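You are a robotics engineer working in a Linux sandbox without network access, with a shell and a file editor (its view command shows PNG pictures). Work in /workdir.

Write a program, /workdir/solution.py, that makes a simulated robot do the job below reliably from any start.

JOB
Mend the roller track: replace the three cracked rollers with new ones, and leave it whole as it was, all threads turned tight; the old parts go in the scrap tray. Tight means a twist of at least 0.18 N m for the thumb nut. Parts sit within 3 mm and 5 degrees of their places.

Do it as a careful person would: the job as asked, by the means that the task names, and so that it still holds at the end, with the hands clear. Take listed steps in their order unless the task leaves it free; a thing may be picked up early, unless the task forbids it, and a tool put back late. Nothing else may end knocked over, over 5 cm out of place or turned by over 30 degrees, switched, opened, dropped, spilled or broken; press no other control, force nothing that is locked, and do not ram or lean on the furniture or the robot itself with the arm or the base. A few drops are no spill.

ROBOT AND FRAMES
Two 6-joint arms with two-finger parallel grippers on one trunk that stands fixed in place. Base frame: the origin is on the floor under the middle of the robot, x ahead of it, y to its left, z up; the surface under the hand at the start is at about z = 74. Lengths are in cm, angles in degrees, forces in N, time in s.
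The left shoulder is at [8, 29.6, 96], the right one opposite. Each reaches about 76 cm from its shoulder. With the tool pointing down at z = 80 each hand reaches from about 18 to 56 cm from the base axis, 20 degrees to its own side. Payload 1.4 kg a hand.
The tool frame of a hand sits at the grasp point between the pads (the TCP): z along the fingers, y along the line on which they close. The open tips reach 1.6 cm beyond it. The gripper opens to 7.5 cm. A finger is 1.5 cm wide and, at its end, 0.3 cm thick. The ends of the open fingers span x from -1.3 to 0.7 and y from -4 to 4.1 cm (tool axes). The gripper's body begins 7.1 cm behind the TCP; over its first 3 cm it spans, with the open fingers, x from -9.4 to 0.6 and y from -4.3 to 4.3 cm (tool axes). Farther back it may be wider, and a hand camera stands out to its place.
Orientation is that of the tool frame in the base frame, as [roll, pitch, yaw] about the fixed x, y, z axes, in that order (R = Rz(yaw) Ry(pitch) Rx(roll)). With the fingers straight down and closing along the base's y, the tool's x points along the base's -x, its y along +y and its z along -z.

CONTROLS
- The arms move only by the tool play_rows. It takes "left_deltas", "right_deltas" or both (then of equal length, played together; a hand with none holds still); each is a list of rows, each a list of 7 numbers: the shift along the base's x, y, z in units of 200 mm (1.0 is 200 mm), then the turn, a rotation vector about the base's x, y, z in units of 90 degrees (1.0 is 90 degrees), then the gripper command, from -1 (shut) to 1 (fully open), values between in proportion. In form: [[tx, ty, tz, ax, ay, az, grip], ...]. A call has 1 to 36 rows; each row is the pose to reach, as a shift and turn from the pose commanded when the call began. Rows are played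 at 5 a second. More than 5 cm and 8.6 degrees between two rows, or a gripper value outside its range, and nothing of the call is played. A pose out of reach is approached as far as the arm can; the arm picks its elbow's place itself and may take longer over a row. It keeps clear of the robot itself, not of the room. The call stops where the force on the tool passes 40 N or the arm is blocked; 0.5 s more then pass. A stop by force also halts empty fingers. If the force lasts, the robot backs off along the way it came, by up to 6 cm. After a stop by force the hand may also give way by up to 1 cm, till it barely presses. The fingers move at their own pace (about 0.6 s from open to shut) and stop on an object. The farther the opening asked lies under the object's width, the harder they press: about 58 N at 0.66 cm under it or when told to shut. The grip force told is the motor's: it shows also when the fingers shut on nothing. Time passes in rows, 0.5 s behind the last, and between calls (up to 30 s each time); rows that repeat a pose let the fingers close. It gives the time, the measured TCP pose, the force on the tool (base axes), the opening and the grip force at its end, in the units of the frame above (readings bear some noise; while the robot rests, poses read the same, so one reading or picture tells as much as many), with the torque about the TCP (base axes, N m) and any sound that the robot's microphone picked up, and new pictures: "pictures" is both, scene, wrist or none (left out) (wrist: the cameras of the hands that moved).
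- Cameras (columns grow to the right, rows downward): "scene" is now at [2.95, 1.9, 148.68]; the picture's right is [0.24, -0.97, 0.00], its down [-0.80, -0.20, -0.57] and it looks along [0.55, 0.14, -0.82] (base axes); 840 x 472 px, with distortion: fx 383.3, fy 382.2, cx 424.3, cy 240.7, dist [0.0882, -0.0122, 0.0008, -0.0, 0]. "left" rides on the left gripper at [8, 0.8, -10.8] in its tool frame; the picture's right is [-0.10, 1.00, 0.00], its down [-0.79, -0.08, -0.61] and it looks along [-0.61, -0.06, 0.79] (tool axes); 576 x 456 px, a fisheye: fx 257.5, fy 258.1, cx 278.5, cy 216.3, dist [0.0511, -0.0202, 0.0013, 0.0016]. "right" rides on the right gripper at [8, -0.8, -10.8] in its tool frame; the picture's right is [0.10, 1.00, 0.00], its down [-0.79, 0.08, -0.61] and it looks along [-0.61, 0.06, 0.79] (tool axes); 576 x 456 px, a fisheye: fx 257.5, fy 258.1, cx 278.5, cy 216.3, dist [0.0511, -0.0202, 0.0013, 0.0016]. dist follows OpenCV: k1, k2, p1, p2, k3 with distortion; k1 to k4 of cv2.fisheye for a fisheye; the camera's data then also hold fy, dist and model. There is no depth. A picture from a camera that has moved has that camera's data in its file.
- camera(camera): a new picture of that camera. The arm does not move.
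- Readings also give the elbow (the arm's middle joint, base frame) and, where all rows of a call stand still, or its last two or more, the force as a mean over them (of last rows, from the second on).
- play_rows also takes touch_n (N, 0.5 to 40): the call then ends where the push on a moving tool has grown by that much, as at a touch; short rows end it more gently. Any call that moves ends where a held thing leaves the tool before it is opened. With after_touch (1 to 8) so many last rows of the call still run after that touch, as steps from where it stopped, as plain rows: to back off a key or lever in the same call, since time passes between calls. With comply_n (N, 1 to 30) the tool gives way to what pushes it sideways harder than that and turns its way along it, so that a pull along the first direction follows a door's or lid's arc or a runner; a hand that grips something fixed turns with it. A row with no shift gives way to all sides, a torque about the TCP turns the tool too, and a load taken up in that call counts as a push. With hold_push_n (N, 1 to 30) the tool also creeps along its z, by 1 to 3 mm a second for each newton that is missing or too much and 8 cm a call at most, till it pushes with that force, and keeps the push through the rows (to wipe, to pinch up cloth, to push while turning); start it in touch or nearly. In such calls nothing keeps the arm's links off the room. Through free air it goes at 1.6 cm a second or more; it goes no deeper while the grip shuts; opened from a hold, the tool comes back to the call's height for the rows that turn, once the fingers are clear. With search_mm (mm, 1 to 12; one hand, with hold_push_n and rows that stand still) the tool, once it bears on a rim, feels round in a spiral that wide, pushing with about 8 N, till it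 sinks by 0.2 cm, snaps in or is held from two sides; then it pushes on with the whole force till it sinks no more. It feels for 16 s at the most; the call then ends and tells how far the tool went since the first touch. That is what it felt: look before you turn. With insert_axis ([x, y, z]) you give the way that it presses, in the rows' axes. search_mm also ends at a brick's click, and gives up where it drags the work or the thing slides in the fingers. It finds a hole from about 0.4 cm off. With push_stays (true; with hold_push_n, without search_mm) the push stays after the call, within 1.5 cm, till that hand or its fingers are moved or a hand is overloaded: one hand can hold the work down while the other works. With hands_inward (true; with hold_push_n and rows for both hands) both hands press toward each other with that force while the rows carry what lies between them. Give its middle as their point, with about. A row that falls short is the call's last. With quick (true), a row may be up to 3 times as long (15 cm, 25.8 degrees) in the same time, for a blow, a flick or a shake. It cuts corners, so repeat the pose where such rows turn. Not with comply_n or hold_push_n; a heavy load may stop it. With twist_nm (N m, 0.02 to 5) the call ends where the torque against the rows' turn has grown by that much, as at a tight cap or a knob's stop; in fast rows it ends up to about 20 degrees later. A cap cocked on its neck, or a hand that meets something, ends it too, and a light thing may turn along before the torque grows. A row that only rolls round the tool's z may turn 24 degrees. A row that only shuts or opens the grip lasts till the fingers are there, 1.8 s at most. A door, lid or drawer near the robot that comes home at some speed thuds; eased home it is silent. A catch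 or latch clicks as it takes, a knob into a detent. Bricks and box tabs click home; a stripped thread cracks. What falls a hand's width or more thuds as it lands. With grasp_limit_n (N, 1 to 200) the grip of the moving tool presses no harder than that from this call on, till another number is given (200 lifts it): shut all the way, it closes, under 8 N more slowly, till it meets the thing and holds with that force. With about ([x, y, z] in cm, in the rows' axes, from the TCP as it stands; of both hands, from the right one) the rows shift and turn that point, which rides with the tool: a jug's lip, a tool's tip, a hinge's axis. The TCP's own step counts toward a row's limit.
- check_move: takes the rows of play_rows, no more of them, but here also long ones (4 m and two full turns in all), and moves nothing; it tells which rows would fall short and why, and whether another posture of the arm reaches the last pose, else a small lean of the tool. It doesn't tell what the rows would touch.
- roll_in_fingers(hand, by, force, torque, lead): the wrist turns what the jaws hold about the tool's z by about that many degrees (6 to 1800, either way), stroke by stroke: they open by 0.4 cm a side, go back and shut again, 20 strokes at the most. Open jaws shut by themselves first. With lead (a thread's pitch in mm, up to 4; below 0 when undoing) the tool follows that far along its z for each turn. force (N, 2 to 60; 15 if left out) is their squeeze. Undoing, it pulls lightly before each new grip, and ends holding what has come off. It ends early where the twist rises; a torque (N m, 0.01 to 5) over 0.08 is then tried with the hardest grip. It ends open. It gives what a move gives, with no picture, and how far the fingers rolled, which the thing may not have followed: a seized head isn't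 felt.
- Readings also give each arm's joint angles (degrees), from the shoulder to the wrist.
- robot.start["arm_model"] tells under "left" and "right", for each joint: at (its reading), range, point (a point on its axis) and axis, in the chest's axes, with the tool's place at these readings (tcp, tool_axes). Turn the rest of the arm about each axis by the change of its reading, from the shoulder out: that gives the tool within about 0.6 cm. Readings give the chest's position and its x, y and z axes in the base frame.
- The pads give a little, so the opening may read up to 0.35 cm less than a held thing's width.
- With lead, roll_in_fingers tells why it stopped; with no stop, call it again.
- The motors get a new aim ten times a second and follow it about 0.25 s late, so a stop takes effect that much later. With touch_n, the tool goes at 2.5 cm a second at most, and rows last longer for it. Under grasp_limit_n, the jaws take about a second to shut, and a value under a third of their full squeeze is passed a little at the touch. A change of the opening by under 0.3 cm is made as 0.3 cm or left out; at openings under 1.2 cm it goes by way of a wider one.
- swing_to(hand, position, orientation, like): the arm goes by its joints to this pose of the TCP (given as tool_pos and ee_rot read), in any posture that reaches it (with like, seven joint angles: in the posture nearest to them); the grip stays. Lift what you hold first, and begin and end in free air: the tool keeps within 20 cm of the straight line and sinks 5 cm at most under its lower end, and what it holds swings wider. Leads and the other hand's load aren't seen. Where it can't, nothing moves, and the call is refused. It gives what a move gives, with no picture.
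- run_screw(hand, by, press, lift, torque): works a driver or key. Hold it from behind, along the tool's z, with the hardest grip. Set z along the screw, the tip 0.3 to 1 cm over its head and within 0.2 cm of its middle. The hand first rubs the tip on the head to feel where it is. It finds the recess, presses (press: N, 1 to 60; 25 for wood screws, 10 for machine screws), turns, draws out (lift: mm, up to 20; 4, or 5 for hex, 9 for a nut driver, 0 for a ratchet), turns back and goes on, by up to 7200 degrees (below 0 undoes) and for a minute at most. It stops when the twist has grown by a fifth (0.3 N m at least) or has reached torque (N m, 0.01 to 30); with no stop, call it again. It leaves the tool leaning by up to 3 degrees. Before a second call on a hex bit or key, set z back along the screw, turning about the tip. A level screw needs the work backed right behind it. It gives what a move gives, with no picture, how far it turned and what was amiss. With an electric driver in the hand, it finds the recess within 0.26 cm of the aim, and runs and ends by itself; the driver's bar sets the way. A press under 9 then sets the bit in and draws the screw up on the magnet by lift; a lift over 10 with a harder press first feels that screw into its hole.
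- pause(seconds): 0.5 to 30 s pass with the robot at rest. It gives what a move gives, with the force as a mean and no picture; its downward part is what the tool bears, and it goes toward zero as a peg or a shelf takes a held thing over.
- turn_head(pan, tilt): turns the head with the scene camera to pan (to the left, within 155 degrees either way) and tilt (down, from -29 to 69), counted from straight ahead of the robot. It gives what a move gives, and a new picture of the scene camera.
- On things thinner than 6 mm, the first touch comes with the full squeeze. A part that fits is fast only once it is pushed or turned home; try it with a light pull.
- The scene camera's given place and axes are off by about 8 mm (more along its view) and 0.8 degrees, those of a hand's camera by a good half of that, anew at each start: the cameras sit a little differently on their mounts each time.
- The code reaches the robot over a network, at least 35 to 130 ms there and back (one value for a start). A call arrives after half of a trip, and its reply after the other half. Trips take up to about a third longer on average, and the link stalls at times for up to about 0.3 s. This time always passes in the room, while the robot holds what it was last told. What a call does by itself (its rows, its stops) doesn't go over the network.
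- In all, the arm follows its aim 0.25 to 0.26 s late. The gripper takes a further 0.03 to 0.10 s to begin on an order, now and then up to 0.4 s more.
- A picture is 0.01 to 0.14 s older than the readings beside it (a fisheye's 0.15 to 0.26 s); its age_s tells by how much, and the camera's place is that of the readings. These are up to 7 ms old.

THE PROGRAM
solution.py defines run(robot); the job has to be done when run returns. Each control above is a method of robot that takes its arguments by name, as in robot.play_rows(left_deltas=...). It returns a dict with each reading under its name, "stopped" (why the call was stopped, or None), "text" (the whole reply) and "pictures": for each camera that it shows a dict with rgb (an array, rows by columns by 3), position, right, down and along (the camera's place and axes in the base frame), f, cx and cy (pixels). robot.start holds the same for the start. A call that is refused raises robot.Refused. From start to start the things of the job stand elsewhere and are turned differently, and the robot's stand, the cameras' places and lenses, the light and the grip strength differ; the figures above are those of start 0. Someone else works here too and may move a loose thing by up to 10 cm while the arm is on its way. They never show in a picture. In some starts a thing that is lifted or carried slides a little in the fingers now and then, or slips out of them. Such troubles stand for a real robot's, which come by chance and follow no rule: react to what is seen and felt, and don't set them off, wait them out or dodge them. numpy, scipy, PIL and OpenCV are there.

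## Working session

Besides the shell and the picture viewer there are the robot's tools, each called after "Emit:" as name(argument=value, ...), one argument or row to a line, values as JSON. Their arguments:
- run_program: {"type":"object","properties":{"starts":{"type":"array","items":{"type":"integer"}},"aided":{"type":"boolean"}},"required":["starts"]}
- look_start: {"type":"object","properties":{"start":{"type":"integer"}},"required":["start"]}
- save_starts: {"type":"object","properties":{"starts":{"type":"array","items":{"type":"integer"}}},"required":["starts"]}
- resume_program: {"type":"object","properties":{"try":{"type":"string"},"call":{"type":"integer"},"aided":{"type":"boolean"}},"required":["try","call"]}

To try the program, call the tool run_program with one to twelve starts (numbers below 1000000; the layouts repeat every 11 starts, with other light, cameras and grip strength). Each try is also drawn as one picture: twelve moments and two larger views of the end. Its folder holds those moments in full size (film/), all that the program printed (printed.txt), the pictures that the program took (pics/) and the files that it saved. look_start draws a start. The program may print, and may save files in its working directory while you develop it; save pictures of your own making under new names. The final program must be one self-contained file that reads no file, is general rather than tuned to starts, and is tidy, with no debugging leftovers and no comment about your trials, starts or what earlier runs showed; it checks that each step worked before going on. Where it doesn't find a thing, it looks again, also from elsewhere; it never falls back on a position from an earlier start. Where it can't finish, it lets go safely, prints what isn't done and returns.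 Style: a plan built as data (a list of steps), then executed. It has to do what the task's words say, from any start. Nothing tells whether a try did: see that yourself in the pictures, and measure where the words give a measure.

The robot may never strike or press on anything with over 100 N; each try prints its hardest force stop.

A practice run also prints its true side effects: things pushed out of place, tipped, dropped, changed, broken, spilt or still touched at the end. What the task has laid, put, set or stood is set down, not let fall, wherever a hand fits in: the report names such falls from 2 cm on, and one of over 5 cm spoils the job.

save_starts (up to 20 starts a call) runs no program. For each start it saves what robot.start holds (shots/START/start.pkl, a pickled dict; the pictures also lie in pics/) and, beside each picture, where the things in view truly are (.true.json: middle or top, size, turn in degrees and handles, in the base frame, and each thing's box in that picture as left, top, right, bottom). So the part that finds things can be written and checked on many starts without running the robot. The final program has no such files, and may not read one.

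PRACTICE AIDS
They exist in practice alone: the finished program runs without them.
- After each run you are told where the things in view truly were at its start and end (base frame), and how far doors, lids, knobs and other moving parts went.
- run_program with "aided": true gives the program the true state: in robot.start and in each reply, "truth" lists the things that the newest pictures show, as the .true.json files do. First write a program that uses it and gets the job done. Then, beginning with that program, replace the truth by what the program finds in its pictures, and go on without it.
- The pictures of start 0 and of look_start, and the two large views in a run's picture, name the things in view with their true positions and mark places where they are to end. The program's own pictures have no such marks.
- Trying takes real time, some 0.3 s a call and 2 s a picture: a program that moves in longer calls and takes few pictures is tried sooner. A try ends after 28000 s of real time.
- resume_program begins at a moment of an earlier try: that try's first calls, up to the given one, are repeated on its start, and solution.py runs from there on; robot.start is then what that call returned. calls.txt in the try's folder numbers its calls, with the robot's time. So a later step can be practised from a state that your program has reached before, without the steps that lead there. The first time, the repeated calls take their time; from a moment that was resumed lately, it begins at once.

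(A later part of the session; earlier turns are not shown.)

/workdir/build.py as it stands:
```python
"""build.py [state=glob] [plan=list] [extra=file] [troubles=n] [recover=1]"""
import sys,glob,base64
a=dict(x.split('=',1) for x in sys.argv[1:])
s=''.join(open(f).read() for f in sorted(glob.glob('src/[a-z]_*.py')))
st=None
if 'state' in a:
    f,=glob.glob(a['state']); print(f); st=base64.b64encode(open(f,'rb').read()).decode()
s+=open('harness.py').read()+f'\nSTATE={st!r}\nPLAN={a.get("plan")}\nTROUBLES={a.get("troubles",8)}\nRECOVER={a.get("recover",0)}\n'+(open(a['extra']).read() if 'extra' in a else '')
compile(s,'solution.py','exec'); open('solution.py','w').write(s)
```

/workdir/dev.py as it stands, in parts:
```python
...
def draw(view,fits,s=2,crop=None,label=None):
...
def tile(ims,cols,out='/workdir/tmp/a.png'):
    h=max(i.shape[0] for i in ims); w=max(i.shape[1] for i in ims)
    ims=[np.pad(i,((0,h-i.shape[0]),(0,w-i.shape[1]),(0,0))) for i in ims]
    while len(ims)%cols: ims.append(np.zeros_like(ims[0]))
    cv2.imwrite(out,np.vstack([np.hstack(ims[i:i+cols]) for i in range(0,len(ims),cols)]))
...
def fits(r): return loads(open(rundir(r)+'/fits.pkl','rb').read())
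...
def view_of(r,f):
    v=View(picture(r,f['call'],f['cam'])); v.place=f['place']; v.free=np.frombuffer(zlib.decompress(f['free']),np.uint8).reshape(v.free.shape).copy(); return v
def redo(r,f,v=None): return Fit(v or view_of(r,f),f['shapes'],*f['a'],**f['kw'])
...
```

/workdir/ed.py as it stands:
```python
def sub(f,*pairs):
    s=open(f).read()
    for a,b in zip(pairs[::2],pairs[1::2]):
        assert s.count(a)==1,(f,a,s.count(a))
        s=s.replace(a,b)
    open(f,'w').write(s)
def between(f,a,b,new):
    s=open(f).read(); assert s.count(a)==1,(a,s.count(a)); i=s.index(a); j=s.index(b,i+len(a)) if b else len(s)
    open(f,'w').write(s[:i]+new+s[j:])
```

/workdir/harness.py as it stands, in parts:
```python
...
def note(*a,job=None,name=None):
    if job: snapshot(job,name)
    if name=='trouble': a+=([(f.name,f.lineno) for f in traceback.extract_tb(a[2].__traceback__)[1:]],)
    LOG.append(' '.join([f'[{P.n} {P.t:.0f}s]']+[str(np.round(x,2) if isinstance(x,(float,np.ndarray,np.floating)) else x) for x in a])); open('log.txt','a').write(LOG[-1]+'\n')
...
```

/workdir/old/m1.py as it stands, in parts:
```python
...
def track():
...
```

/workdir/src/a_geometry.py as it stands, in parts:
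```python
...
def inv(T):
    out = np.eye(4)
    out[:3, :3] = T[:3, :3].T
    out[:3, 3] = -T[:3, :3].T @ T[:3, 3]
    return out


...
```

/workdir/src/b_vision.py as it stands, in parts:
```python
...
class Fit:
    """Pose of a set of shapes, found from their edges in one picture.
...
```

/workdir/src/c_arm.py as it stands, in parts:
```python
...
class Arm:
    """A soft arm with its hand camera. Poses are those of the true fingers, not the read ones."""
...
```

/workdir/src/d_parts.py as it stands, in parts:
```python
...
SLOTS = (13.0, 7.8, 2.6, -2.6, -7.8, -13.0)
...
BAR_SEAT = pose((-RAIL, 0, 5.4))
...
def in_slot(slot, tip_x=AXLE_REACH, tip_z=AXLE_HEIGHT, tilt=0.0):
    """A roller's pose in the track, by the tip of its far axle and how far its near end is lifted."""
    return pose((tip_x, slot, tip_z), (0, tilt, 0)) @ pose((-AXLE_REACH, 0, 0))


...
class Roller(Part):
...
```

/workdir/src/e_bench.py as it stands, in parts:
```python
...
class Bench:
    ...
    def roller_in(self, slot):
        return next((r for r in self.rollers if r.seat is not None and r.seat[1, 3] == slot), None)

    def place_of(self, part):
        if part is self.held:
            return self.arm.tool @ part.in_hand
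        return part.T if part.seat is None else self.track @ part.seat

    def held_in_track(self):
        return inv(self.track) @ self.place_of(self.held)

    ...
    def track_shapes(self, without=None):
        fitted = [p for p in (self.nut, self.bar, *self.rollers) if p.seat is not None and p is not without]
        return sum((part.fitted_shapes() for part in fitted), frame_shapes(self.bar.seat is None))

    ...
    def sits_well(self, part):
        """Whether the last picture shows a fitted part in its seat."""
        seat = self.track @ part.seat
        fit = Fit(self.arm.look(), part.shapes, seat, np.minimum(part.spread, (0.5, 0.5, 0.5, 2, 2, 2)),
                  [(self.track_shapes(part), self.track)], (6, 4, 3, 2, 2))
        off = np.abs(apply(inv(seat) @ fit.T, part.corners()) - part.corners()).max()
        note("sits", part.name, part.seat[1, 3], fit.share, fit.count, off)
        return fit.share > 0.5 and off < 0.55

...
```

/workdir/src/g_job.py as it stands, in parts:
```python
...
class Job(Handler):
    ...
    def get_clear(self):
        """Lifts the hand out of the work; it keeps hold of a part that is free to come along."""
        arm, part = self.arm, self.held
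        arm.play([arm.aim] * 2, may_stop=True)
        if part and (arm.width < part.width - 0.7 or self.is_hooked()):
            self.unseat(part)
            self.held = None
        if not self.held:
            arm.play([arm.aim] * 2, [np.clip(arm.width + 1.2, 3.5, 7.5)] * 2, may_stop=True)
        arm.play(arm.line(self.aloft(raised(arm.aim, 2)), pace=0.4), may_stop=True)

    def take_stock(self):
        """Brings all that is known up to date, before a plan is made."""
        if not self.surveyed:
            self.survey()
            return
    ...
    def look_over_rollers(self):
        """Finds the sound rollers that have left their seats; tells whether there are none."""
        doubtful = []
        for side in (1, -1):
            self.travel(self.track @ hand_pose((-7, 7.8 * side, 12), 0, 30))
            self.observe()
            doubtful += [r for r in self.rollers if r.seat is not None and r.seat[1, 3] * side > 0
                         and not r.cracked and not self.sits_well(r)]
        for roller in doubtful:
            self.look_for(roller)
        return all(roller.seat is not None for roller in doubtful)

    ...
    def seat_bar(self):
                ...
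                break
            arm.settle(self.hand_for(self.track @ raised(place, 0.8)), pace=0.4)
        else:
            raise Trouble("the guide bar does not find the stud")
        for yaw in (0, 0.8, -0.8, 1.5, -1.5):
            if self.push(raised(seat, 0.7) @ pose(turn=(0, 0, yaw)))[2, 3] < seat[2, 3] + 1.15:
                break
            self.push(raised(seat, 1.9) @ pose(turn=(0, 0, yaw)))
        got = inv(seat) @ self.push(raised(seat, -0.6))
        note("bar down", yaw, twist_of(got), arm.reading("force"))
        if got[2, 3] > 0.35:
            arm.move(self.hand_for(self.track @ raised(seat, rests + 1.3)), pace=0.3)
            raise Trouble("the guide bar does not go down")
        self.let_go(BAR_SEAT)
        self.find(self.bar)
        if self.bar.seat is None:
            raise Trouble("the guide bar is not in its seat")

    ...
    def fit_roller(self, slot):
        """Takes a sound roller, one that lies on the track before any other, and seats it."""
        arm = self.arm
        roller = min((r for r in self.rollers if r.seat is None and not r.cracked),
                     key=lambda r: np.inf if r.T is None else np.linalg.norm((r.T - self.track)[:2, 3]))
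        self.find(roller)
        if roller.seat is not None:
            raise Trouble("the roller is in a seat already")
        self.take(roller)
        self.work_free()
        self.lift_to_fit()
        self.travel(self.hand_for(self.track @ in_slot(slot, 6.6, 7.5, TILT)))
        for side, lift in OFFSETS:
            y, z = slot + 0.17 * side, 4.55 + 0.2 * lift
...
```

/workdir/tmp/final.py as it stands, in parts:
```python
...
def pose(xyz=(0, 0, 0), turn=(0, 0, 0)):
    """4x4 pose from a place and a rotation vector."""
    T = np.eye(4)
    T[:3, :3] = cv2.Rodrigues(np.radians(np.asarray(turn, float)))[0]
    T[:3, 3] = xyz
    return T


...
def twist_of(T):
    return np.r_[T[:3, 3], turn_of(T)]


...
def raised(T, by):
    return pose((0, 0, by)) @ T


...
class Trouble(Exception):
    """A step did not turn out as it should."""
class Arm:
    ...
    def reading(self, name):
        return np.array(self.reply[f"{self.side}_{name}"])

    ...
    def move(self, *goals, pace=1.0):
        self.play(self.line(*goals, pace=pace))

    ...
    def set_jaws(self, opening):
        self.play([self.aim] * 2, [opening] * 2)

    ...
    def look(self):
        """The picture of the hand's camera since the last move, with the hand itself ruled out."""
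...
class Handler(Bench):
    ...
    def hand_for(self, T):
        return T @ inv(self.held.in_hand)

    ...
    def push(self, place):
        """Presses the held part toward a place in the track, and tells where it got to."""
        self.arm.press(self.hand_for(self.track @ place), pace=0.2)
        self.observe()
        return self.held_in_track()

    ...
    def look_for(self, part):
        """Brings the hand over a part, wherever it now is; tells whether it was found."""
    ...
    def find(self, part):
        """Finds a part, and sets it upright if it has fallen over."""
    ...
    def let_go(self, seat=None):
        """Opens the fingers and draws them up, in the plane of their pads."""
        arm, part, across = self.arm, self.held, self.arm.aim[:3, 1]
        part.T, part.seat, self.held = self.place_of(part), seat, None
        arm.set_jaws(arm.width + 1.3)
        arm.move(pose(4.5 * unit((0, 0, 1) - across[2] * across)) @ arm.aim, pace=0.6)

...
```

```bash
cd /workdir && cp old/final_038.py solution.py; ./lg 041_start201 230 | sed -n 14,62p
```

```text
[96 257s] nut bias 16 [ 0.04 -0.08 0. ]
[97 258s] pull 0.91 [-1.2 0.7 -0.4]
[104 275s] lowered thumb nut [-0.04 -0.01 0.01 0.08 0.21 0.1 ] [0.6 0.3 2.2]
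[107 277s] STEP take off the near guide bar
[109 282s] sits guide bar 0.0 0.96 112 0.07
[115 289s] take guide bar [ 0.02 -0.08 0.03 0.01 -0.35 -0.13]
[121 296s] TROUBLE take off the near guide bar the guide bar has slipped out [('remove_bar', 1473), ('push', 1061), ('observe', 848), ('see_held', 871)]
[126 306s] track in scene (0.7849854553189015, 591)
[128 312s] sits sound roller 7.8 0.41 60 0.48
[130 316s] sits sound roller -2.6 0.48 58 0.41
[130 316s] sits sound roller -7.8 0.5 68 0.29
[132 320s] sits sound roller 7.8 0.49 64 0.29
[134 322s] spot sound roller [(0.83, 0.74, 194, ([53.81, 43.42, 75.92, -0.15, -2.78, -9.08]), (16.4))] 2
[136 328s] sits sound roller -2.6 0.51 68 0.29
[138 331s] sits sound roller -7.8 0.47 64 0.19
[140 334s] spot sound roller [] 0
[144 349s] spot sound roller [(0.63, 0.67, 36, ([56.22, 44.04, 75.03, -0.53, 3.39, 18.63]), (32.9))] 1
[144 349s] STEP take off the near guide bar
[146 357s] spot guide bar [(0.97, 0.93, 183, ([44.46, 18.42, 79.58, -0.89, -0.46, 5.49]), (0.1))] 1
[154 367s] take guide bar [-0.05 0.09 -0. 0.08 0.06 -0.24]
[160 374s] bar bias [-0.1 -0.16 -0. ] 1.85
[166 385s] lowered guide bar [ 0.01 -0.26 0.07 -0.86 0.02 -0.03] [0.4 0.1 0.4]
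[169 388s] STEP fit a sound roller as number 2
[171 394s] spot sound roller [(0.89, 0.85, 209, ([53.15, 42.89, 76.59, -0.05, -0.92, -5.75]), (0.4))] 1
[171 394s] crowding 0
[181 407s] take sound roller [-0.11 0.05 -0.02 -0.03 0.02 0.05]
[185 410s] slid sound roller [-0.09 0.01 -0.02 0.05 0.14 0.27]
[192 425s] TROUBLE fit a sound roller as number 2 the hand meets something [('fit_roller', 1575), ('bring', 1056), ('steer', 1047), ('travel', 1039), ('settle', 540)]
[196 433s] track in scene (0.9310386398809584, 553)
[200 444s] lowered sound roller [ 0.11 0.19 0.12 0.04 -0.45 0. ] [ 0. -0.7 -0.9]
[207 456s] sits sound roller -2.6 0.95 89 0.27
[207 456s] STEP fit a sound roller as number 2
[209 461s] spot sound roller [(0.94, 0.92, 215, ([53.67, 48.12, 76.63, -0.06, -1.05, -5.88]), (4.7))] 18
[209 461s] crowding 0
[217 474s] take sound roller [ 0.03 0.02 0.1 -0.12 -0.07 0.16]
[221 477s] slid sound roller [-0.02 -0. 0.07 -0.18 0.07 0.06]
[228 492s] TROUBLE fit a sound roller as number 2 the hand meets something [('fit_roller', 1575), ('bring', 1056), ('steer', 1047), ('travel', 1039), ('settle', 540)]
[232 500s] track in scene (0.9323713193858182, 556)
[236 511s] lowered sound roller [-0.05 -0.08 0.14 0.17 -0.24 -0.1 ] [ 0.4 -0.2 -0.1]
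[243 522s] sits sound roller -2.6 0.91 85 0.33
[243 522s] STEP fit a sound roller as number 2
[245 528s] spot sound roller [(0.95, 0.93, 214, ([54.08, 53.41, 76.62, -0.02, -0.94, -6.37]), (9.6))] 5
[245 528s] crowding 0
[255 543s] take sound roller [ 0.03 -0.02 -0.09 0.08 -0.02 -0.17]
[259 546s] slid sound roller [ 0.09 -0.02 -0.08 0.15 -0.1 -0.18]
[266 561s] TROUBLE fit a sound roller as number 2 the hand meets something [('fit_roller', 1575), ('bring', 1056), ('steer', 1047), ('travel', 1039), ('settle', 540)]
[270 569s] track in scene (0.9340545297819497, 559)
[274 581s] lowered sound roller [ 0.14 0.05 0.17 0.17 -0.72 -0.05] [-0.2 0.1 0.4]
[281 592s] sits sound roller -2.6 0.96 90 0.26
```

```bash
cd /workdir && for s in 205 207 203; do echo == $s; ./lg 041_start$s 170 | grep -E "bar |TROUBLE|guide" | sed -n 3,40p | grep -v STEP; done
```

```text
== 205
[123 307s] take guide bar [-0.01 -0.1 -0.03 -0.11 0.37 -0.05]
[129 315s] bar bias [-0.09 -0.1 0.06] 1.71
[135 327s] lowered guide bar [ 0.12 -0.32 0.11 -0.79 -0.08 -0.08] [-0.6 -1. 1.3]
[341 680s] spot guide bar [(0.99, 0.98, 229, ([41.97, 10.8 , 75.2 , -0.36, -0.05, 4.15]), (0.2))] 1
[354 699s] take guide bar [ 0.22 0.01 -0.21 -0.37 -0.23 -0.11]
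[358 702s] slid guide bar [-0.02 0.1 -0.15 0.32 0.32 0.08]
[366 722s] bar rubbed [-0.07 0.03 2.56] [ 0.2 -0.2 -1.3]
[368 724s] bar pressed [-0.05 0.01 2.12 0.15 0.38 0.18] [ 0.4 -0.1 -1.2]
[376 737s] bar down 0.8 [ 0.13 0.13 0.61 -1.19 -0.48 0.25] [-1.7 0.6 2.2]
[377 739s] TROUBLE put the guide bar back the guide bar does not go down [('seat_bar', 1512)]
[385 761s] lowered guide bar [-0.06 -0.1 0.04 -0.41 0.16 -0.21] [-0.1 0.4 1.1]
[398 789s] spot guide bar [(0.99, 0.98, 227, ([41.99, 11.12, 75.19, -0.32, 0.17, 4.08]), (0.3))] 1
[411 808s] take guide bar [ 0.22 0.04 -0.25 -0.38 -0.17 -0.35]
[415 810s] slid guide bar [-0.01 0.17 -0.21 0.45 0.39 -0.03]
[423 830s] bar rubbed [-0.15 -0.01 2.34] [ 0.8 0.8 -0.6]
[425 832s] bar pressed [-0.04 0.1 1.81 -0.22 0.35 0.07] [ 0.3 0.1 -0.5]
[429 839s] bar down 0 [ 0.07 0.08 0.15 0.26 -0.21 0.02] [-1. 1.2 -0.2]
[433 844s] sits guide bar 0.0 0.98 125 0.29
[544 1134s] sits guide bar 0.0 1.0 174 0.12
== 207
[119 294s] take guide bar [ 0.04 0.02 0.05 0.05 -0.29 -0.02]
[125 301s] bar bias [ 0. -0.08 0. ] 1.95
[131 312s] lowered guide bar [-0.04 -0.17 0.17 -0.42 -0.23 -0.1 ] [0.2 0.6 2.6]
[326 633s] spot guide bar [(0.99, 0.98, 226, ([39.7 , 16.58, 75.26, 0.15, -0.15, 7.85]), (0.0))] 1
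[332 641s] take guide bar [ 0.05 0.08 0.05 -0.64 -0.2 0.05]
[336 644s] slid guide bar [ 0.03 0.09 -0.02 -0.69 -0.12 0.02]
[343 660s] bar rubbed [-0.1 -0.04 2.46] [ 0.4 0.1 -0.6]
[345 663s] bar pressed [-0.07 0.05 1.94 0.09 0.08 -0.1 ] [ 0.3 0.8 -1.4]
[361 688s] bar down 1.5 [ 0.11 0.11 0.77 -1.74 -0.65 0.41] [-1.4 1.1 4.7]
[362 690s] TROUBLE put the guide bar back the guide bar does not go down [('seat_bar', 1512)]
[370 711s] lowered guide bar [ 0.08 -0.2 0.2 -0.47 -0.09 0.05] [ 0.8 -0.4 2. ]
[383 738s] spot guide bar [(1.0, 1.0, 229, ([39.46, 16.84, 75.25, 0.25, -0.01, 7.66]), (0.1))] 1
[389 746s] take guide bar [ 0.09 0.01 -0.07 -0.66 -0.06 -0.05]
[393 748s] slid guide bar [ 0.03 0. -0.07 -0.78 0.02 -0.04]
[398 762s] bar rubbed [-0.07 0.09 2.51] [-2. 0.9 -1. ]
[400 765s] bar pressed [-0.08 0.01 1.98 0.12 0.38 0.01] [ 0.9 -0.1 -1.6]
[402 768s] held unseen guide bar 0.79 0.0 73
[404 771s] held unseen guide bar 0.73 0.23 77
[404 771s] bar down 0 [ 0.01 0.05 0.24 -0.05 -0.27 0.02] [-0.5 -0.1 1.1]
[408 776s] sits guide bar 0.0 1.0 116 0.19
[639 1203s] sits guide bar 0.0 1.0 174 0.11
== 203
[129 312s] take guide bar [-0.18 0.06 -0.3 0.21 0.38 -0.11]
[135 319s] bar bias [-0.1 -0.15 0.05] 1.83
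[141 330s] lowered guide bar [ 0.16 0.12 0.19 -0.05 -0.4 0.09] [-1.3 0. 2. ]
[334 645s] spot guide bar [(0.99, 0.99, 239, ([41.14, 12.51, 75.18, 0.61, -0.5 , 3.82]), (0.1))] 1
[342 655s] take guide bar [ 0.02 0.01 -0.05 -0.15 0.1 0.08]
[346 658s] slid guide bar [ 0.03 0.01 -0.12 -0.42 0. -0.22]
[347 658s] TROUBLE put the guide bar back stopped in row 1 (left hand): the held thing left the tool [('seat_bar', 1490), ('travel', 1039), ('settle', 537), ('press', 526
[358 685s] spot guide bar [(0.94, 0.85, 218, ([40.8 , 12.61, 75.32, -0.04, 0.07, 3.43]), (0.5))] 1
[364 692s] take guide bar [-0.03 0.01 -0.08 -0.08 -0.1 -0.03]
[368 695s] slid guide bar [ 0.03 0.03 -0.08 -0.2 -0.19 -0.13]
[376 714s] bar rubbed [0.03 0.06 2.55] [-0.5 0.3 -1.3]
[378 717s] bar pressed [ 0.01 0.03 1.94 0.36 0.06 -0.02] [ 0.3 0.1 -2.2]
[390 735s] bar down -0.8 [ 0.1 0.08 0.06 0.1 -0.43 -0.12] [-1.9 0.7 0.5]
[394 740s] sits guide bar 0.0 0.98 107 0.1
[511 1036s] sits guide bar 0.0 1.0 174 0.11
```

```bash
cd /workdir && for d in runs/03[5-9]_* runs/041_*; do grep -H "bar down" $d/log.txt 2>/dev/null; done | sed 's/runs.//;s/.log.txt:\[[0-9]* [0-9]*s\]//;s/  */ /g' | awk '{print $4}' | sort | uniq -c; ./lg 041_start207 150 | sed -n '/STEP start the thumb/,$p' | head -40; ./lg 041_start202 150 | grep -E "twists|tight"
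```

```text
      5 -0.8
     12 0
      7 0.8
      2 1.5
[408 776s] STEP start the thumb nut
[410 780s] spot thumb nut [(1.0, 1.0, 78, ([34.84, 16.31, 74.88, -0.19, 0.04, 8.68]), (0.0))] 6
[410 780s] crowding 0
[418 792s] take thumb nut [-0.03 0.02 -0.05 -0.02 0.05 -0.04]
[422 794s] slid thumb nut [ 0. -0.01 -0.06 -0.02 0.15 0.06]
[428 814s] nut rubbed [-0.07 -0.12 0.69] [-0.5 0.4 0. ]
[429 819s] nut turned [-0.08 0.03 0.58] [-2.7 0.7 2.6]
[430 820s] pull 0.14 [-2. 0.6 -7. ]
[431 821s] STEP tighten the thumb nut
[436 831s] !! ['stopped in row 5 (left hand): the torque grew by the amount asked; the commanded pose is now the measured one']
[455 855s] twists [0.07 0.03 0.02 0. 0.06 0.07 0.03 0.04 0.06 0.03 0. 0.03 0.02 0.08 0.05]
[460 862s] !! ['stopped in row 5 (left hand): the torque grew by the amount asked; the commanded pose is now the measured one']
[479 886s] twists [0. 0. 0.04 0.06 0.02 0.01 0.04 0.03 0. 0.05 0. 0.01 0.01 0. 0.03]
[487 898s] !! ['stopped in row 3 (left hand): the torque grew by the amount asked; the commanded pose is now the measured one']
[506 921s] twists [0.02 0.03 0.04 0.03 0.02 0.05 0. 0.01 0.06 0.02 0.04 0.04 0.02 0.03 0.03]
[513 932s] !! ['stopped in row 3 (left hand): the torque grew by the amount asked; the commanded pose is now the measured one']
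[535 960s] twists [0.02 0.05 0.06 0.09 0.02 0.01 0.05 0.03 0.04 0.01 0.01 0.07 0.01 0.07 0.04]
[574 1075s] !! ['stopped in row 8 (left hand): the torque grew by the amount asked; the commanded pose is now the measured one']
[596 1105s] twists [ 0.04 0.03 0.07 0.07 0.03 0.05 0.05 0.03 -0.01 0.05 0.05 0.02 0.04 0. 0.02]
[620 1175s] !! ['stopped in row 5 (left hand): the torque grew by the amount asked; the commanded pose is now the measured one']
[631 1189s] twists [0.15 0.21 0.26 0.35 0.38 0.38 0.39]
[631 1189s] tight after 18 0.02
[633 1191s] STEP check the rollers once more
[635 1196s] sits sound roller 7.8 1.0 69 0.19
[635 1196s] sits sound roller 13.0 1.0 46 0.14
[635 1196s] sits sound roller 2.6 0.95 55 0.05
[637 1200s] sits sound roller -2.6 0.95 48 0.26
[637 1200s] sits sound roller -7.8 1.0 68 0.22
[637 1200s] sits sound roller -13.0 0.92 52 0.07
[637 1200s] STEP look the track over and clear the hand
[639 1203s] sits guide bar 0.0 1.0 174 0.11
[640 1209s] END
[380 724s] STEP tighten the thumb nut
[404 764s] twists [-0.03 0.01 0.03 0.04 0.01 -0.04 0.04 0.05 0.05 0.01 0.06 0.01 0.08 0.02 0.06]
[428 802s] twists [ 0.02 0.05 0. 0.03 0.03 -0.01 -0.04 0.03 -0.03 0.02 0. 0.03 0.05 0. 0. ]
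[458 852s] twists [ 0.02 0.02 0.01 0.03 0.05 0.05 -0.01 0.04 0.04 0.04 0.05 0.05 0. 0.03 0.06]
[532 1033s] twists [0.04 0.01 0. 0.02 0.04 0.04 0.04 0.01 0.03 0.06 0. 0.03 0.05 0.01 0.03]
[555 1072s] twists [0.17 0.16 0.21 0.24 0.21 0.34 0.3 0.39 0.47]
[555 1072s] tight after 14 0.02
```

```bash
cd /workdir && cat > tmp/v.py <<'E'
exec(open('/workdir/dev.py').read())
r='041_start201'; F,_=fits(r); ims=[]
for c in (128,132,138):
    fs=[f for f in F if f['call']==c]; v=view_of(r,fs[0])
    ims.append(draw(v,[redo(r,f,v) for f in fs[:3]],1.2,(40,0,500,330),str(c)))
r='041_start207'; F,_=fits(r)
for c in (347,359,361):
    fs=[f for f in F if f['call']==c]; v=view_of(r,fs[0])
    ims.append(draw(v,[],1.2,(40,0,500,330),str(c)))
tile(ims,3)
E
python tmp/v.py
```

```text
(no output)
```

View /workdir/tmp/a.png

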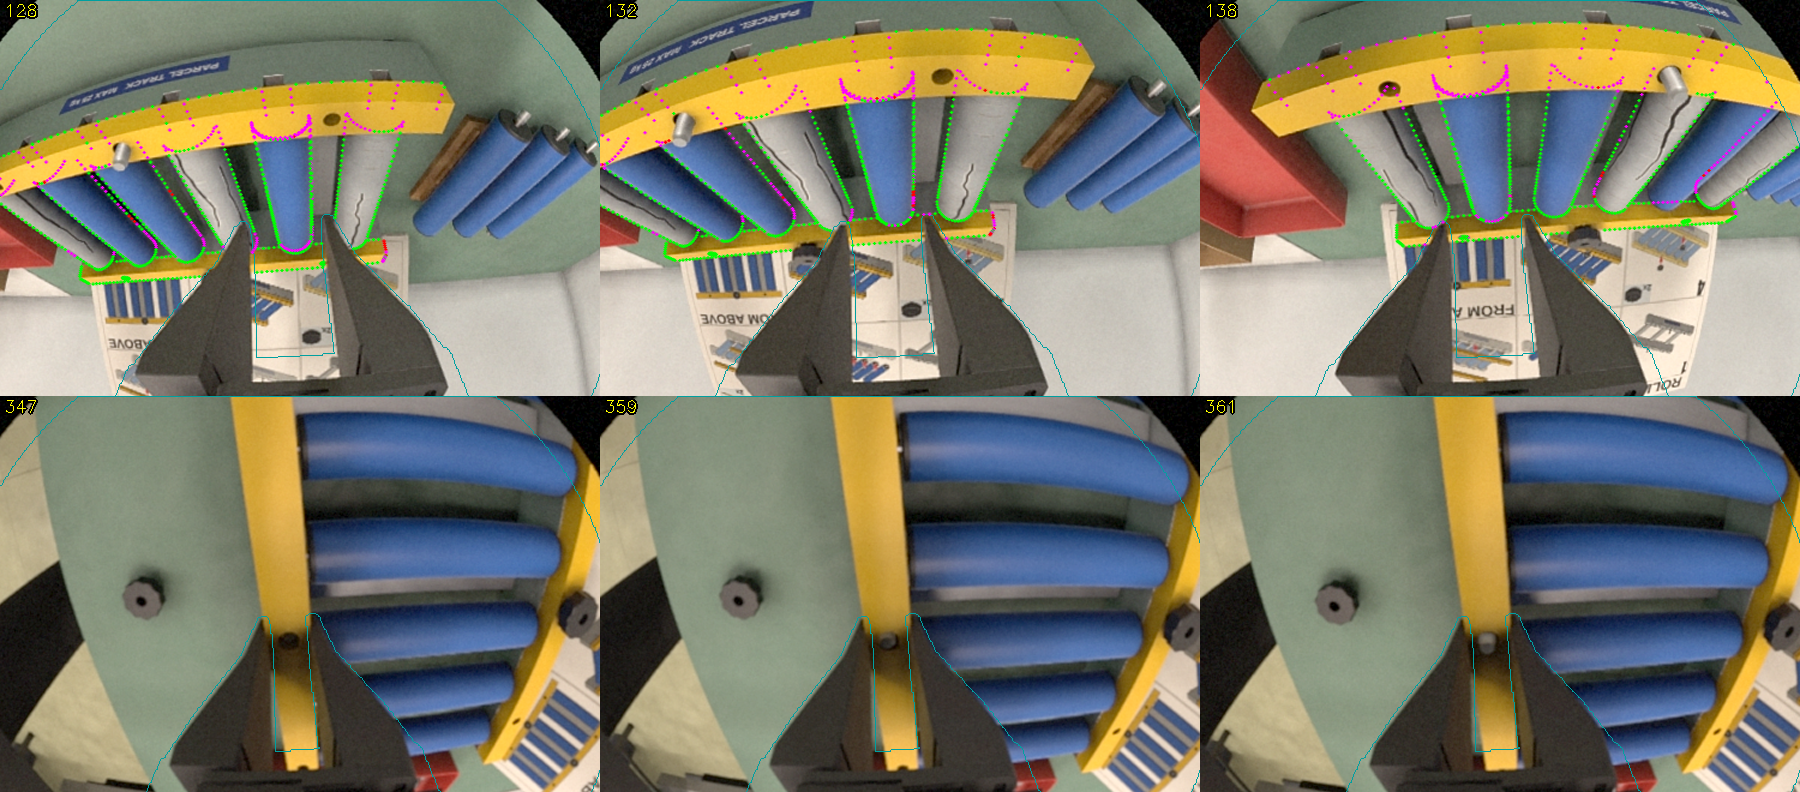

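```bash
cd /workdir && cat > tmp/e.py <<'E'
exec(open('/workdir/ed.py').read())
sub('src/e_bench.py','''        seat = self.track @ part.seat
        fit = Fit(self.arm.look(), part.shapes, seat, np.minimum(part.spread, (0.5, 0.5, 0.5, 2, 2, 2)),
                  [(self.track_shapes(part), self.track)], (6, 4, 3, 2, 2))
''','''        seat, others = self.track @ part.seat, [(self.track_shapes(part), self.track)]
        if self.bar.seat is None:
            others.append((self.bar.shapes, self.place_of(self.bar)))
        fit = Fit(self.arm.look(), part.shapes, seat, np.minimum(part.spread, (0.5, 0.5, 0.5, 2, 2, 2)),
                  others, (6, 4, 3, 2, 2))
''','''    def place_of(self, part):
''','''    def spare_roller(self):
        """A sound roller that has no seat; one that lies on the track comes before any other."""
        return min((r for r in self.rollers if r.seat is None and not r.cracked), default=None,
                   key=lambda r: np.inf if r.T is None else np.linalg.norm((r.T - self.track)[:2, 3]))

    def place_of(self, part):
''')
sub('src/g_job.py','''        if not self.held:
            self.look_over_rollers()

    def look_over_rollers(self):
        """Finds the sound rollers that have left their seats; tells whether there are none."""
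''','''        if not self.held:
            if self.bar.seat is None and not self.bar.aside:
                self.look_for(self.bar)
            self.look_over_rollers()

    def look_over_rollers(self):
        """Notes which slots hold a sound roller; tells whether none has left its seat."""
''','''            doubtful += [r for r in self.rollers if r.seat is not None and r.seat[1, 3] * side > 0
                         and not r.cracked and not self.sits_well(r)]
''','''            for slot in (slot for slot in SLOTS if slot * side > 0):
                roller, spare = self.roller_in(slot), self.spare_roller()
                if roller and not roller.cracked and not self.sits_well(roller):
                    doubtful.append(roller)
                elif spare and not roller and self.sits_well(Roller("blue", in_slot(slot))):
                    spare.seat = in_slot(slot)
''','''        """Takes a sound roller, one that lies on the track before any other, and seats it."""
        arm = self.arm
        roller = min((r for r in self.rollers if r.seat is None and not r.cracked),
                     key=lambda r: np.inf if r.T is None else np.linalg.norm((r.T - self.track)[:2, 3]))
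''','''        """Takes a sound roller, hooks its far axle under the far bar and lays it in its slots."""
        arm, roller = self.arm, self.spare_roller()
''','''        got = inv(seat) @ self.push(raised(seat, -0.6))
        note("bar down", yaw, twist_of(got), arm.reading("force"))
        if got[2, 3] > 0.35:
            arm.move(''','''        note("bar on pins", yaw)
        for yaw in (0, 1.2, -1.2, 2.2, -2.2):
            got = inv(seat) @ self.push(raised(seat, -0.6) @ pose(turn=(0, 0, yaw)))
            note("bar down", yaw, twist_of(got), arm.reading("force"))
            if got[2, 3] < 0.35:
                break
        else:
            arm.move(''')
E
python tmp/e.py; cat >> x5.py <<'E'
def wiggle(self):
    a=self.arm; a.reply=P.start; a.view=None; seat=pose(self.bar_bias)@BAR_SEAT
    a.aim=self.hand_for(self.track@raised(seat,-0.6))
    for yaw in (0, 1.2, -1.2, 2.2, -2.2):
        got = inv(seat) @ self.push(raised(seat, -0.6) @ pose(turn=(0, 0, yaw)))
        note("bar down", yaw, twist_of(got), a.reading("force"), a.reading("moment"))
        if got[2, 3] < 0.35: break
    self.let_go(BAR_SEAT); self.find(self.bar)
Job.wiggle=wiggle
E
python build.py state='runs/041_start207/state_362_*' plan="[('wiggle',),('stop',)]" extra=x5.py
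```

```text
runs/041_start207/state_362_trouble.pkl
```

Emit:
resume_program(
  try="041_start207",
  call=361,
)

```text
start 207: the program ran to its end; ended at 702 s after 10 calls; force stops 0; side effects: none; picture: runs/042_start207/film.png
truly, at the start (base frame, cm): track frame middle [53.4, 18.4, 77.6], turned -83.0 degrees; blue roller middle [52.0, 55.6, 76.4], turned -84.0 degrees; blue roller middle [52.4, 26.1, 78.0], turned -83.0 degrees; blue roller middle [52.5, 50.4, 76.4], turned -84.0 degrees; blue roller middle [53.7, 15.8, 78.0], turned -83.0 degrees; blue roller middle [54.4, 10.7, 78.0], turned -83.0 degrees; blue roller middle [53.1, 45.2, 76.4], turned -84.0 degrees; guide bar middle [44.8, 17.3, 79.4], turned -83.0 degrees; guide bar middle [62.0, 19.5, 79.4], turned -83.0 degrees; thumb nut middle [44.8, 17.3, 80.9], turned -83.0 degrees; thumb nut middle [62.0, 19.5, 80.9], turned -83.0 degrees; cracked roller middle [51.7, 31.3, 78.0], turned -83.0 degrees; cracked roller middle [53.1, 21.0, 78.0], turned -83.0 degrees; cracked roller middle [55.1, 5.5, 78.0], turned -83.0 degrees; scrap top [52.8, -8.3, 74.4], turned -90.0 degrees; scrap tray middle [52.8, -8.3, 76.0], turned -90.0 degrees
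truly, at the end (base frame, cm): track frame middle [53.4, 18.4, 77.6], turned -83.0 degrees; blue roller middle [54.9, 5.6, 78.0], turned -83.0 degrees; blue roller middle [52.4, 26.2, 78.0], turned -83.0 degrees; blue roller middle [53.1, 21.1, 78.0], turned -83.0 degrees; blue roller middle [53.7, 15.9, 78.0], turned -83.0 degrees; blue roller middle [54.4, 10.7, 78.0], turned -83.0 degrees; blue roller middle [51.7, 31.4, 78.0], turned -83.0 degrees; guide bar middle [44.8, 17.3, 79.4], turned -83.0 degrees; guide bar middle [62.0, 19.5, 79.4], turned -83.0 degrees; thumb nut middle [35.0, 16.1, 74.7], turned -105.0 degrees; thumb nut middle [62.0, 19.5, 80.9], turned -83.0 degrees; cracked roller middle [52.4, -12.0, 76.0], turned -85.0 degrees; cracked roller middle [52.5, -3.8, 76.0], turned -97.0 degrees; cracked roller middle [52.3, -8.0, 76.0], turned -91.0 degrees; scrap top [52.7, -8.1, 74.4], turned -91.0 degrees; glasses case middle [37.8, -37.0, 75.8], turned -3.0 degrees
Traceback (most recent call last):
  File "solution.py", line 1753, in run
    _run(P); note("END")
    ~~~~^^^
  File "solution.py", line 1676, in run
    getattr(job, method)(*arguments)
    ~~~~~~~~~~~~~~~~~~~~^^^^^^^^^^^^
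  File "solution.py", line 1789, in stop
    def stop(self): raise SystemError
                    ^^^^^^^^^^^^^^^^^
SystemError

pics 4 real 39s
```

```bash
cd /workdir && ./lg 042_start207 160 | head -8; python build.py state='runs/041_start201/state_121_*' recover=1
```

```text
[362 688s] STEP wiggle
[364 691s] bar down 0 [ 0.1 0.15 0.77 -1.87 -0.67 0.34] [-1.4 -1.2 4.7] [-0.12 0.01 0. ]
[366 694s] bar down 1.2 [ 0.11 0.17 0.78 -1.89 -0.6 0.35] [-0.7 -1. 5.4] [-0.1 0.04 -0.05]
[368 697s] bar down -1.2 [ 0.01 0.25 0.24 -0.02 -0.48 -0.64] [ 0.1 -1. 2.4] [0.01 0.06 0.05]
[372 702s] sits guide bar 0.0 0.99 119 0.3
[372 702s] STEP stop
[372 702s] Traceback (most recent call last):
 File "solution.py", line 1753, in run
runs/041_start201/state_121_trouble.pkl
```

Emit:
resume_program(
  try="041_start201",
  call=121,
)

```text
start 201: the program ran to its end; ended at 1088 s after 434 calls; force stops 0; side effects: none; picture: runs/043_start201/film.png
truly, at the start (base frame, cm): track frame middle [53.1, 19.4, 77.6], turned -84.0 degrees; blue roller middle [53.9, 53.0, 76.4], turned -95.0 degrees; blue roller middle [52.4, 27.2, 78.0], turned -84.0 degrees; blue roller middle [53.4, 47.8, 76.4], turned -95.0 degrees; blue roller middle [53.4, 16.8, 78.0], turned -84.0 degrees; blue roller middle [53.9, 11.6, 78.0], turned -84.0 degrees; blue roller middle [52.9, 42.7, 76.4], turned -95.0 degrees; guide bar middle [44.5, 18.5, 79.4], turned -84.0 degrees; guide bar middle [61.8, 20.2, 79.4], turned -84.0 degrees; thumb nut middle [44.5, 18.5, 80.9], turned -84.0 degrees; thumb nut middle [61.8, 20.2, 80.9], turned -84.0 degrees; cracked roller middle [51.9, 32.3, 78.0], turned -84.0 degrees; cracked roller middle [52.9, 22.0, 78.0], turned -84.0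 degrees; cracked roller middle [54.4, 6.5, 78.0], turned -84.0 degrees; scrap top [52.8, -8.3, 74.4], turned -90.0 degrees; scrap tray middle [52.8, -8.3, 76.0], turned -90.0 degrees
truly, at the end (base frame, cm): track frame middle [53.1, 19.4, 77.6], turned -84.0 degrees; blue roller middle [54.5, 6.5, 78.0], turned -84.0 degrees; blue roller middle [52.4, 27.2, 78.0], turned -84.0 degrees; blue roller middle [53.0, 22.0, 78.0], turned -84.0 degrees; blue roller middle [53.4, 16.9, 78.0], turned -84.0 degrees; blue roller middle [53.9, 11.7, 78.0], turned -84.0 degrees; blue roller middle [52.0, 32.4, 78.0], turned -84.0 degrees; guide bar middle [44.5, 18.5, 79.4], turned -85.0 degrees; guide bar middle [61.8, 20.2, 79.4], turned -84.0 degrees; thumb nut middle [44.5, 18.6, 80.9], turned -52.0 degrees; thumb nut middle [61.8, 20.2, 80.9], turned -84.0 degrees; cracked roller middle [52.7, -12.9, 76.0], turned -90.0 degrees; cracked roller middle [52.6, -4.3, 76.0], turned -95.0 degrees; cracked roller middle [52.6, -8.0, 76.0], turned -90.0 degrees; scrap top [52.7, -8.1, 74.4], turned -91.0 degrees; glasses case middle [37.8, -37.0, 75.8], turned -3.0 degrees
The track is mended.
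pics 137 real 1808s
```

```bash
cd /workdir && cp old/final_038.py solution.py; ./lg 043_start201 150 | head -12; grep -h -E "TROUBLE.*(slipped out|left the tool|shifted|gripped anew)" runs/0[2-4]*/log.txt | sed -E 's/\[[0-9]+ [0-9]+s\] TROUBLE //; s/, [0-9]+\)//g; s/[(),'"'"']//g; s/stopped in row//; s/left hand: the held thing left the tool/LEFT/' | cut -c1-140 | sort | uniq -c
```

```text
[126 306s] track in scene (0.7853199045281513, 594)
[128 312s] spot guide bar [(0.96, 0.74, 192, ([44.44, 18.31, 79.56, -0.79, -0.28, 5.36]), (0.1))] 1
[130 318s] sits sound roller 7.8 0.95 63 0.37
[132 322s] sits sound roller -2.6 1.0 53 0.32
[132 322s] sits sound roller -7.8 0.94 62 0.25
[132 322s] STEP take off the near guide bar
[134 328s] sits guide bar 0.0 1.0 112 0.11
[140 336s] take guide bar [-0.06 -0.01 -0.07 0.18 -0.34 -0.13]
[146 343s] bar bias [-0.1 -0.14 0.07] 1.9
[152 354s] lowered guide bar [ 0.04 -0.19 0.09 -0.48 0. -0.01] [-0.5 -0.1 1.5]
[155 357s] STEP scrap cracked roller 1
[157 364s] sits cracked roller 13.0 0.98 110 0.08
      1 put the guide bar back  1 LEFT [seat_bar travel settle press play]
      1 put the guide bar back the arm stopped  3 LEFT; the commanded pose is now the measured one [seat_bar lift_to_fit lift move play]
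      1 put the guide bar back the guide bar has to be gripped anew [seat_bar lift_to_fit]
      1 start the thumb nut the thumb nut has shifted in the fingers [start_nut bring steer locate]
      1 take off the near guide bar  3 LEFT [remove_bar lift move play]
      1 take off the near guide bar  6 LEFT [remove_bar put_aside lower travel settle press play]
      1 take off the near guide bar the guide bar has slipped out [remove_bar push observe see_held]
      1 take stock  20 LEFT [take_stock put_aside lower travel settle press play]
```

```bash
cd /workdir && cat > x6.py <<'E'

import random
_play=Arm.play; _init=Job.__init__; LIVE=[]
def init(self,robot): _init(self,robot); LIVE.append(self)
Job.__init__=init
def where(part):
    return [(t['centre'],t['yaw'],t.get('tilt')) for t in P.truth or [] if t['name']==part.name.replace('sound','blue') and t['centre'][0]<60]
def play(self,path,openings=None,may_stop=False,**kw):
    job=LIVE[-1] if LIVE else None
    names=[f.name for f in traceback.extract_stack()]
    if job and job.held and self is job.arm and openings is None and not may_stop and job.threaded in(False,) and 'comes_off' not in names and 'rub' not in names and random.random()<(0.05 if 'travel' in names or 'lift' in names else 0.012):
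        k=random.randint(1,max(1,len(path)-8))
        _play(self,path[:k],None,**kw)
        note('INJECT',job.held.name,twist_of(job.held_in_track()),[n for n in names[3:-1] if n not in('run','play','press')])
        _play(self,[self.aim]*2,[self.width+1.0]*2); _play(self,[self.aim]*2,[0]*2)
        raise Trouble('injected slip')
    return _play(self,path,openings,may_stop,**kw)
Arm.play=play
def quick(self): self.arm.set_jaws(4.3); self.arm.move(raised(self.arm.aim, 5), pace=0.6); self.tight=True
Job.tighten_nut=quick
E
python build.py extra=x6.py
```

```text
(no output)
```

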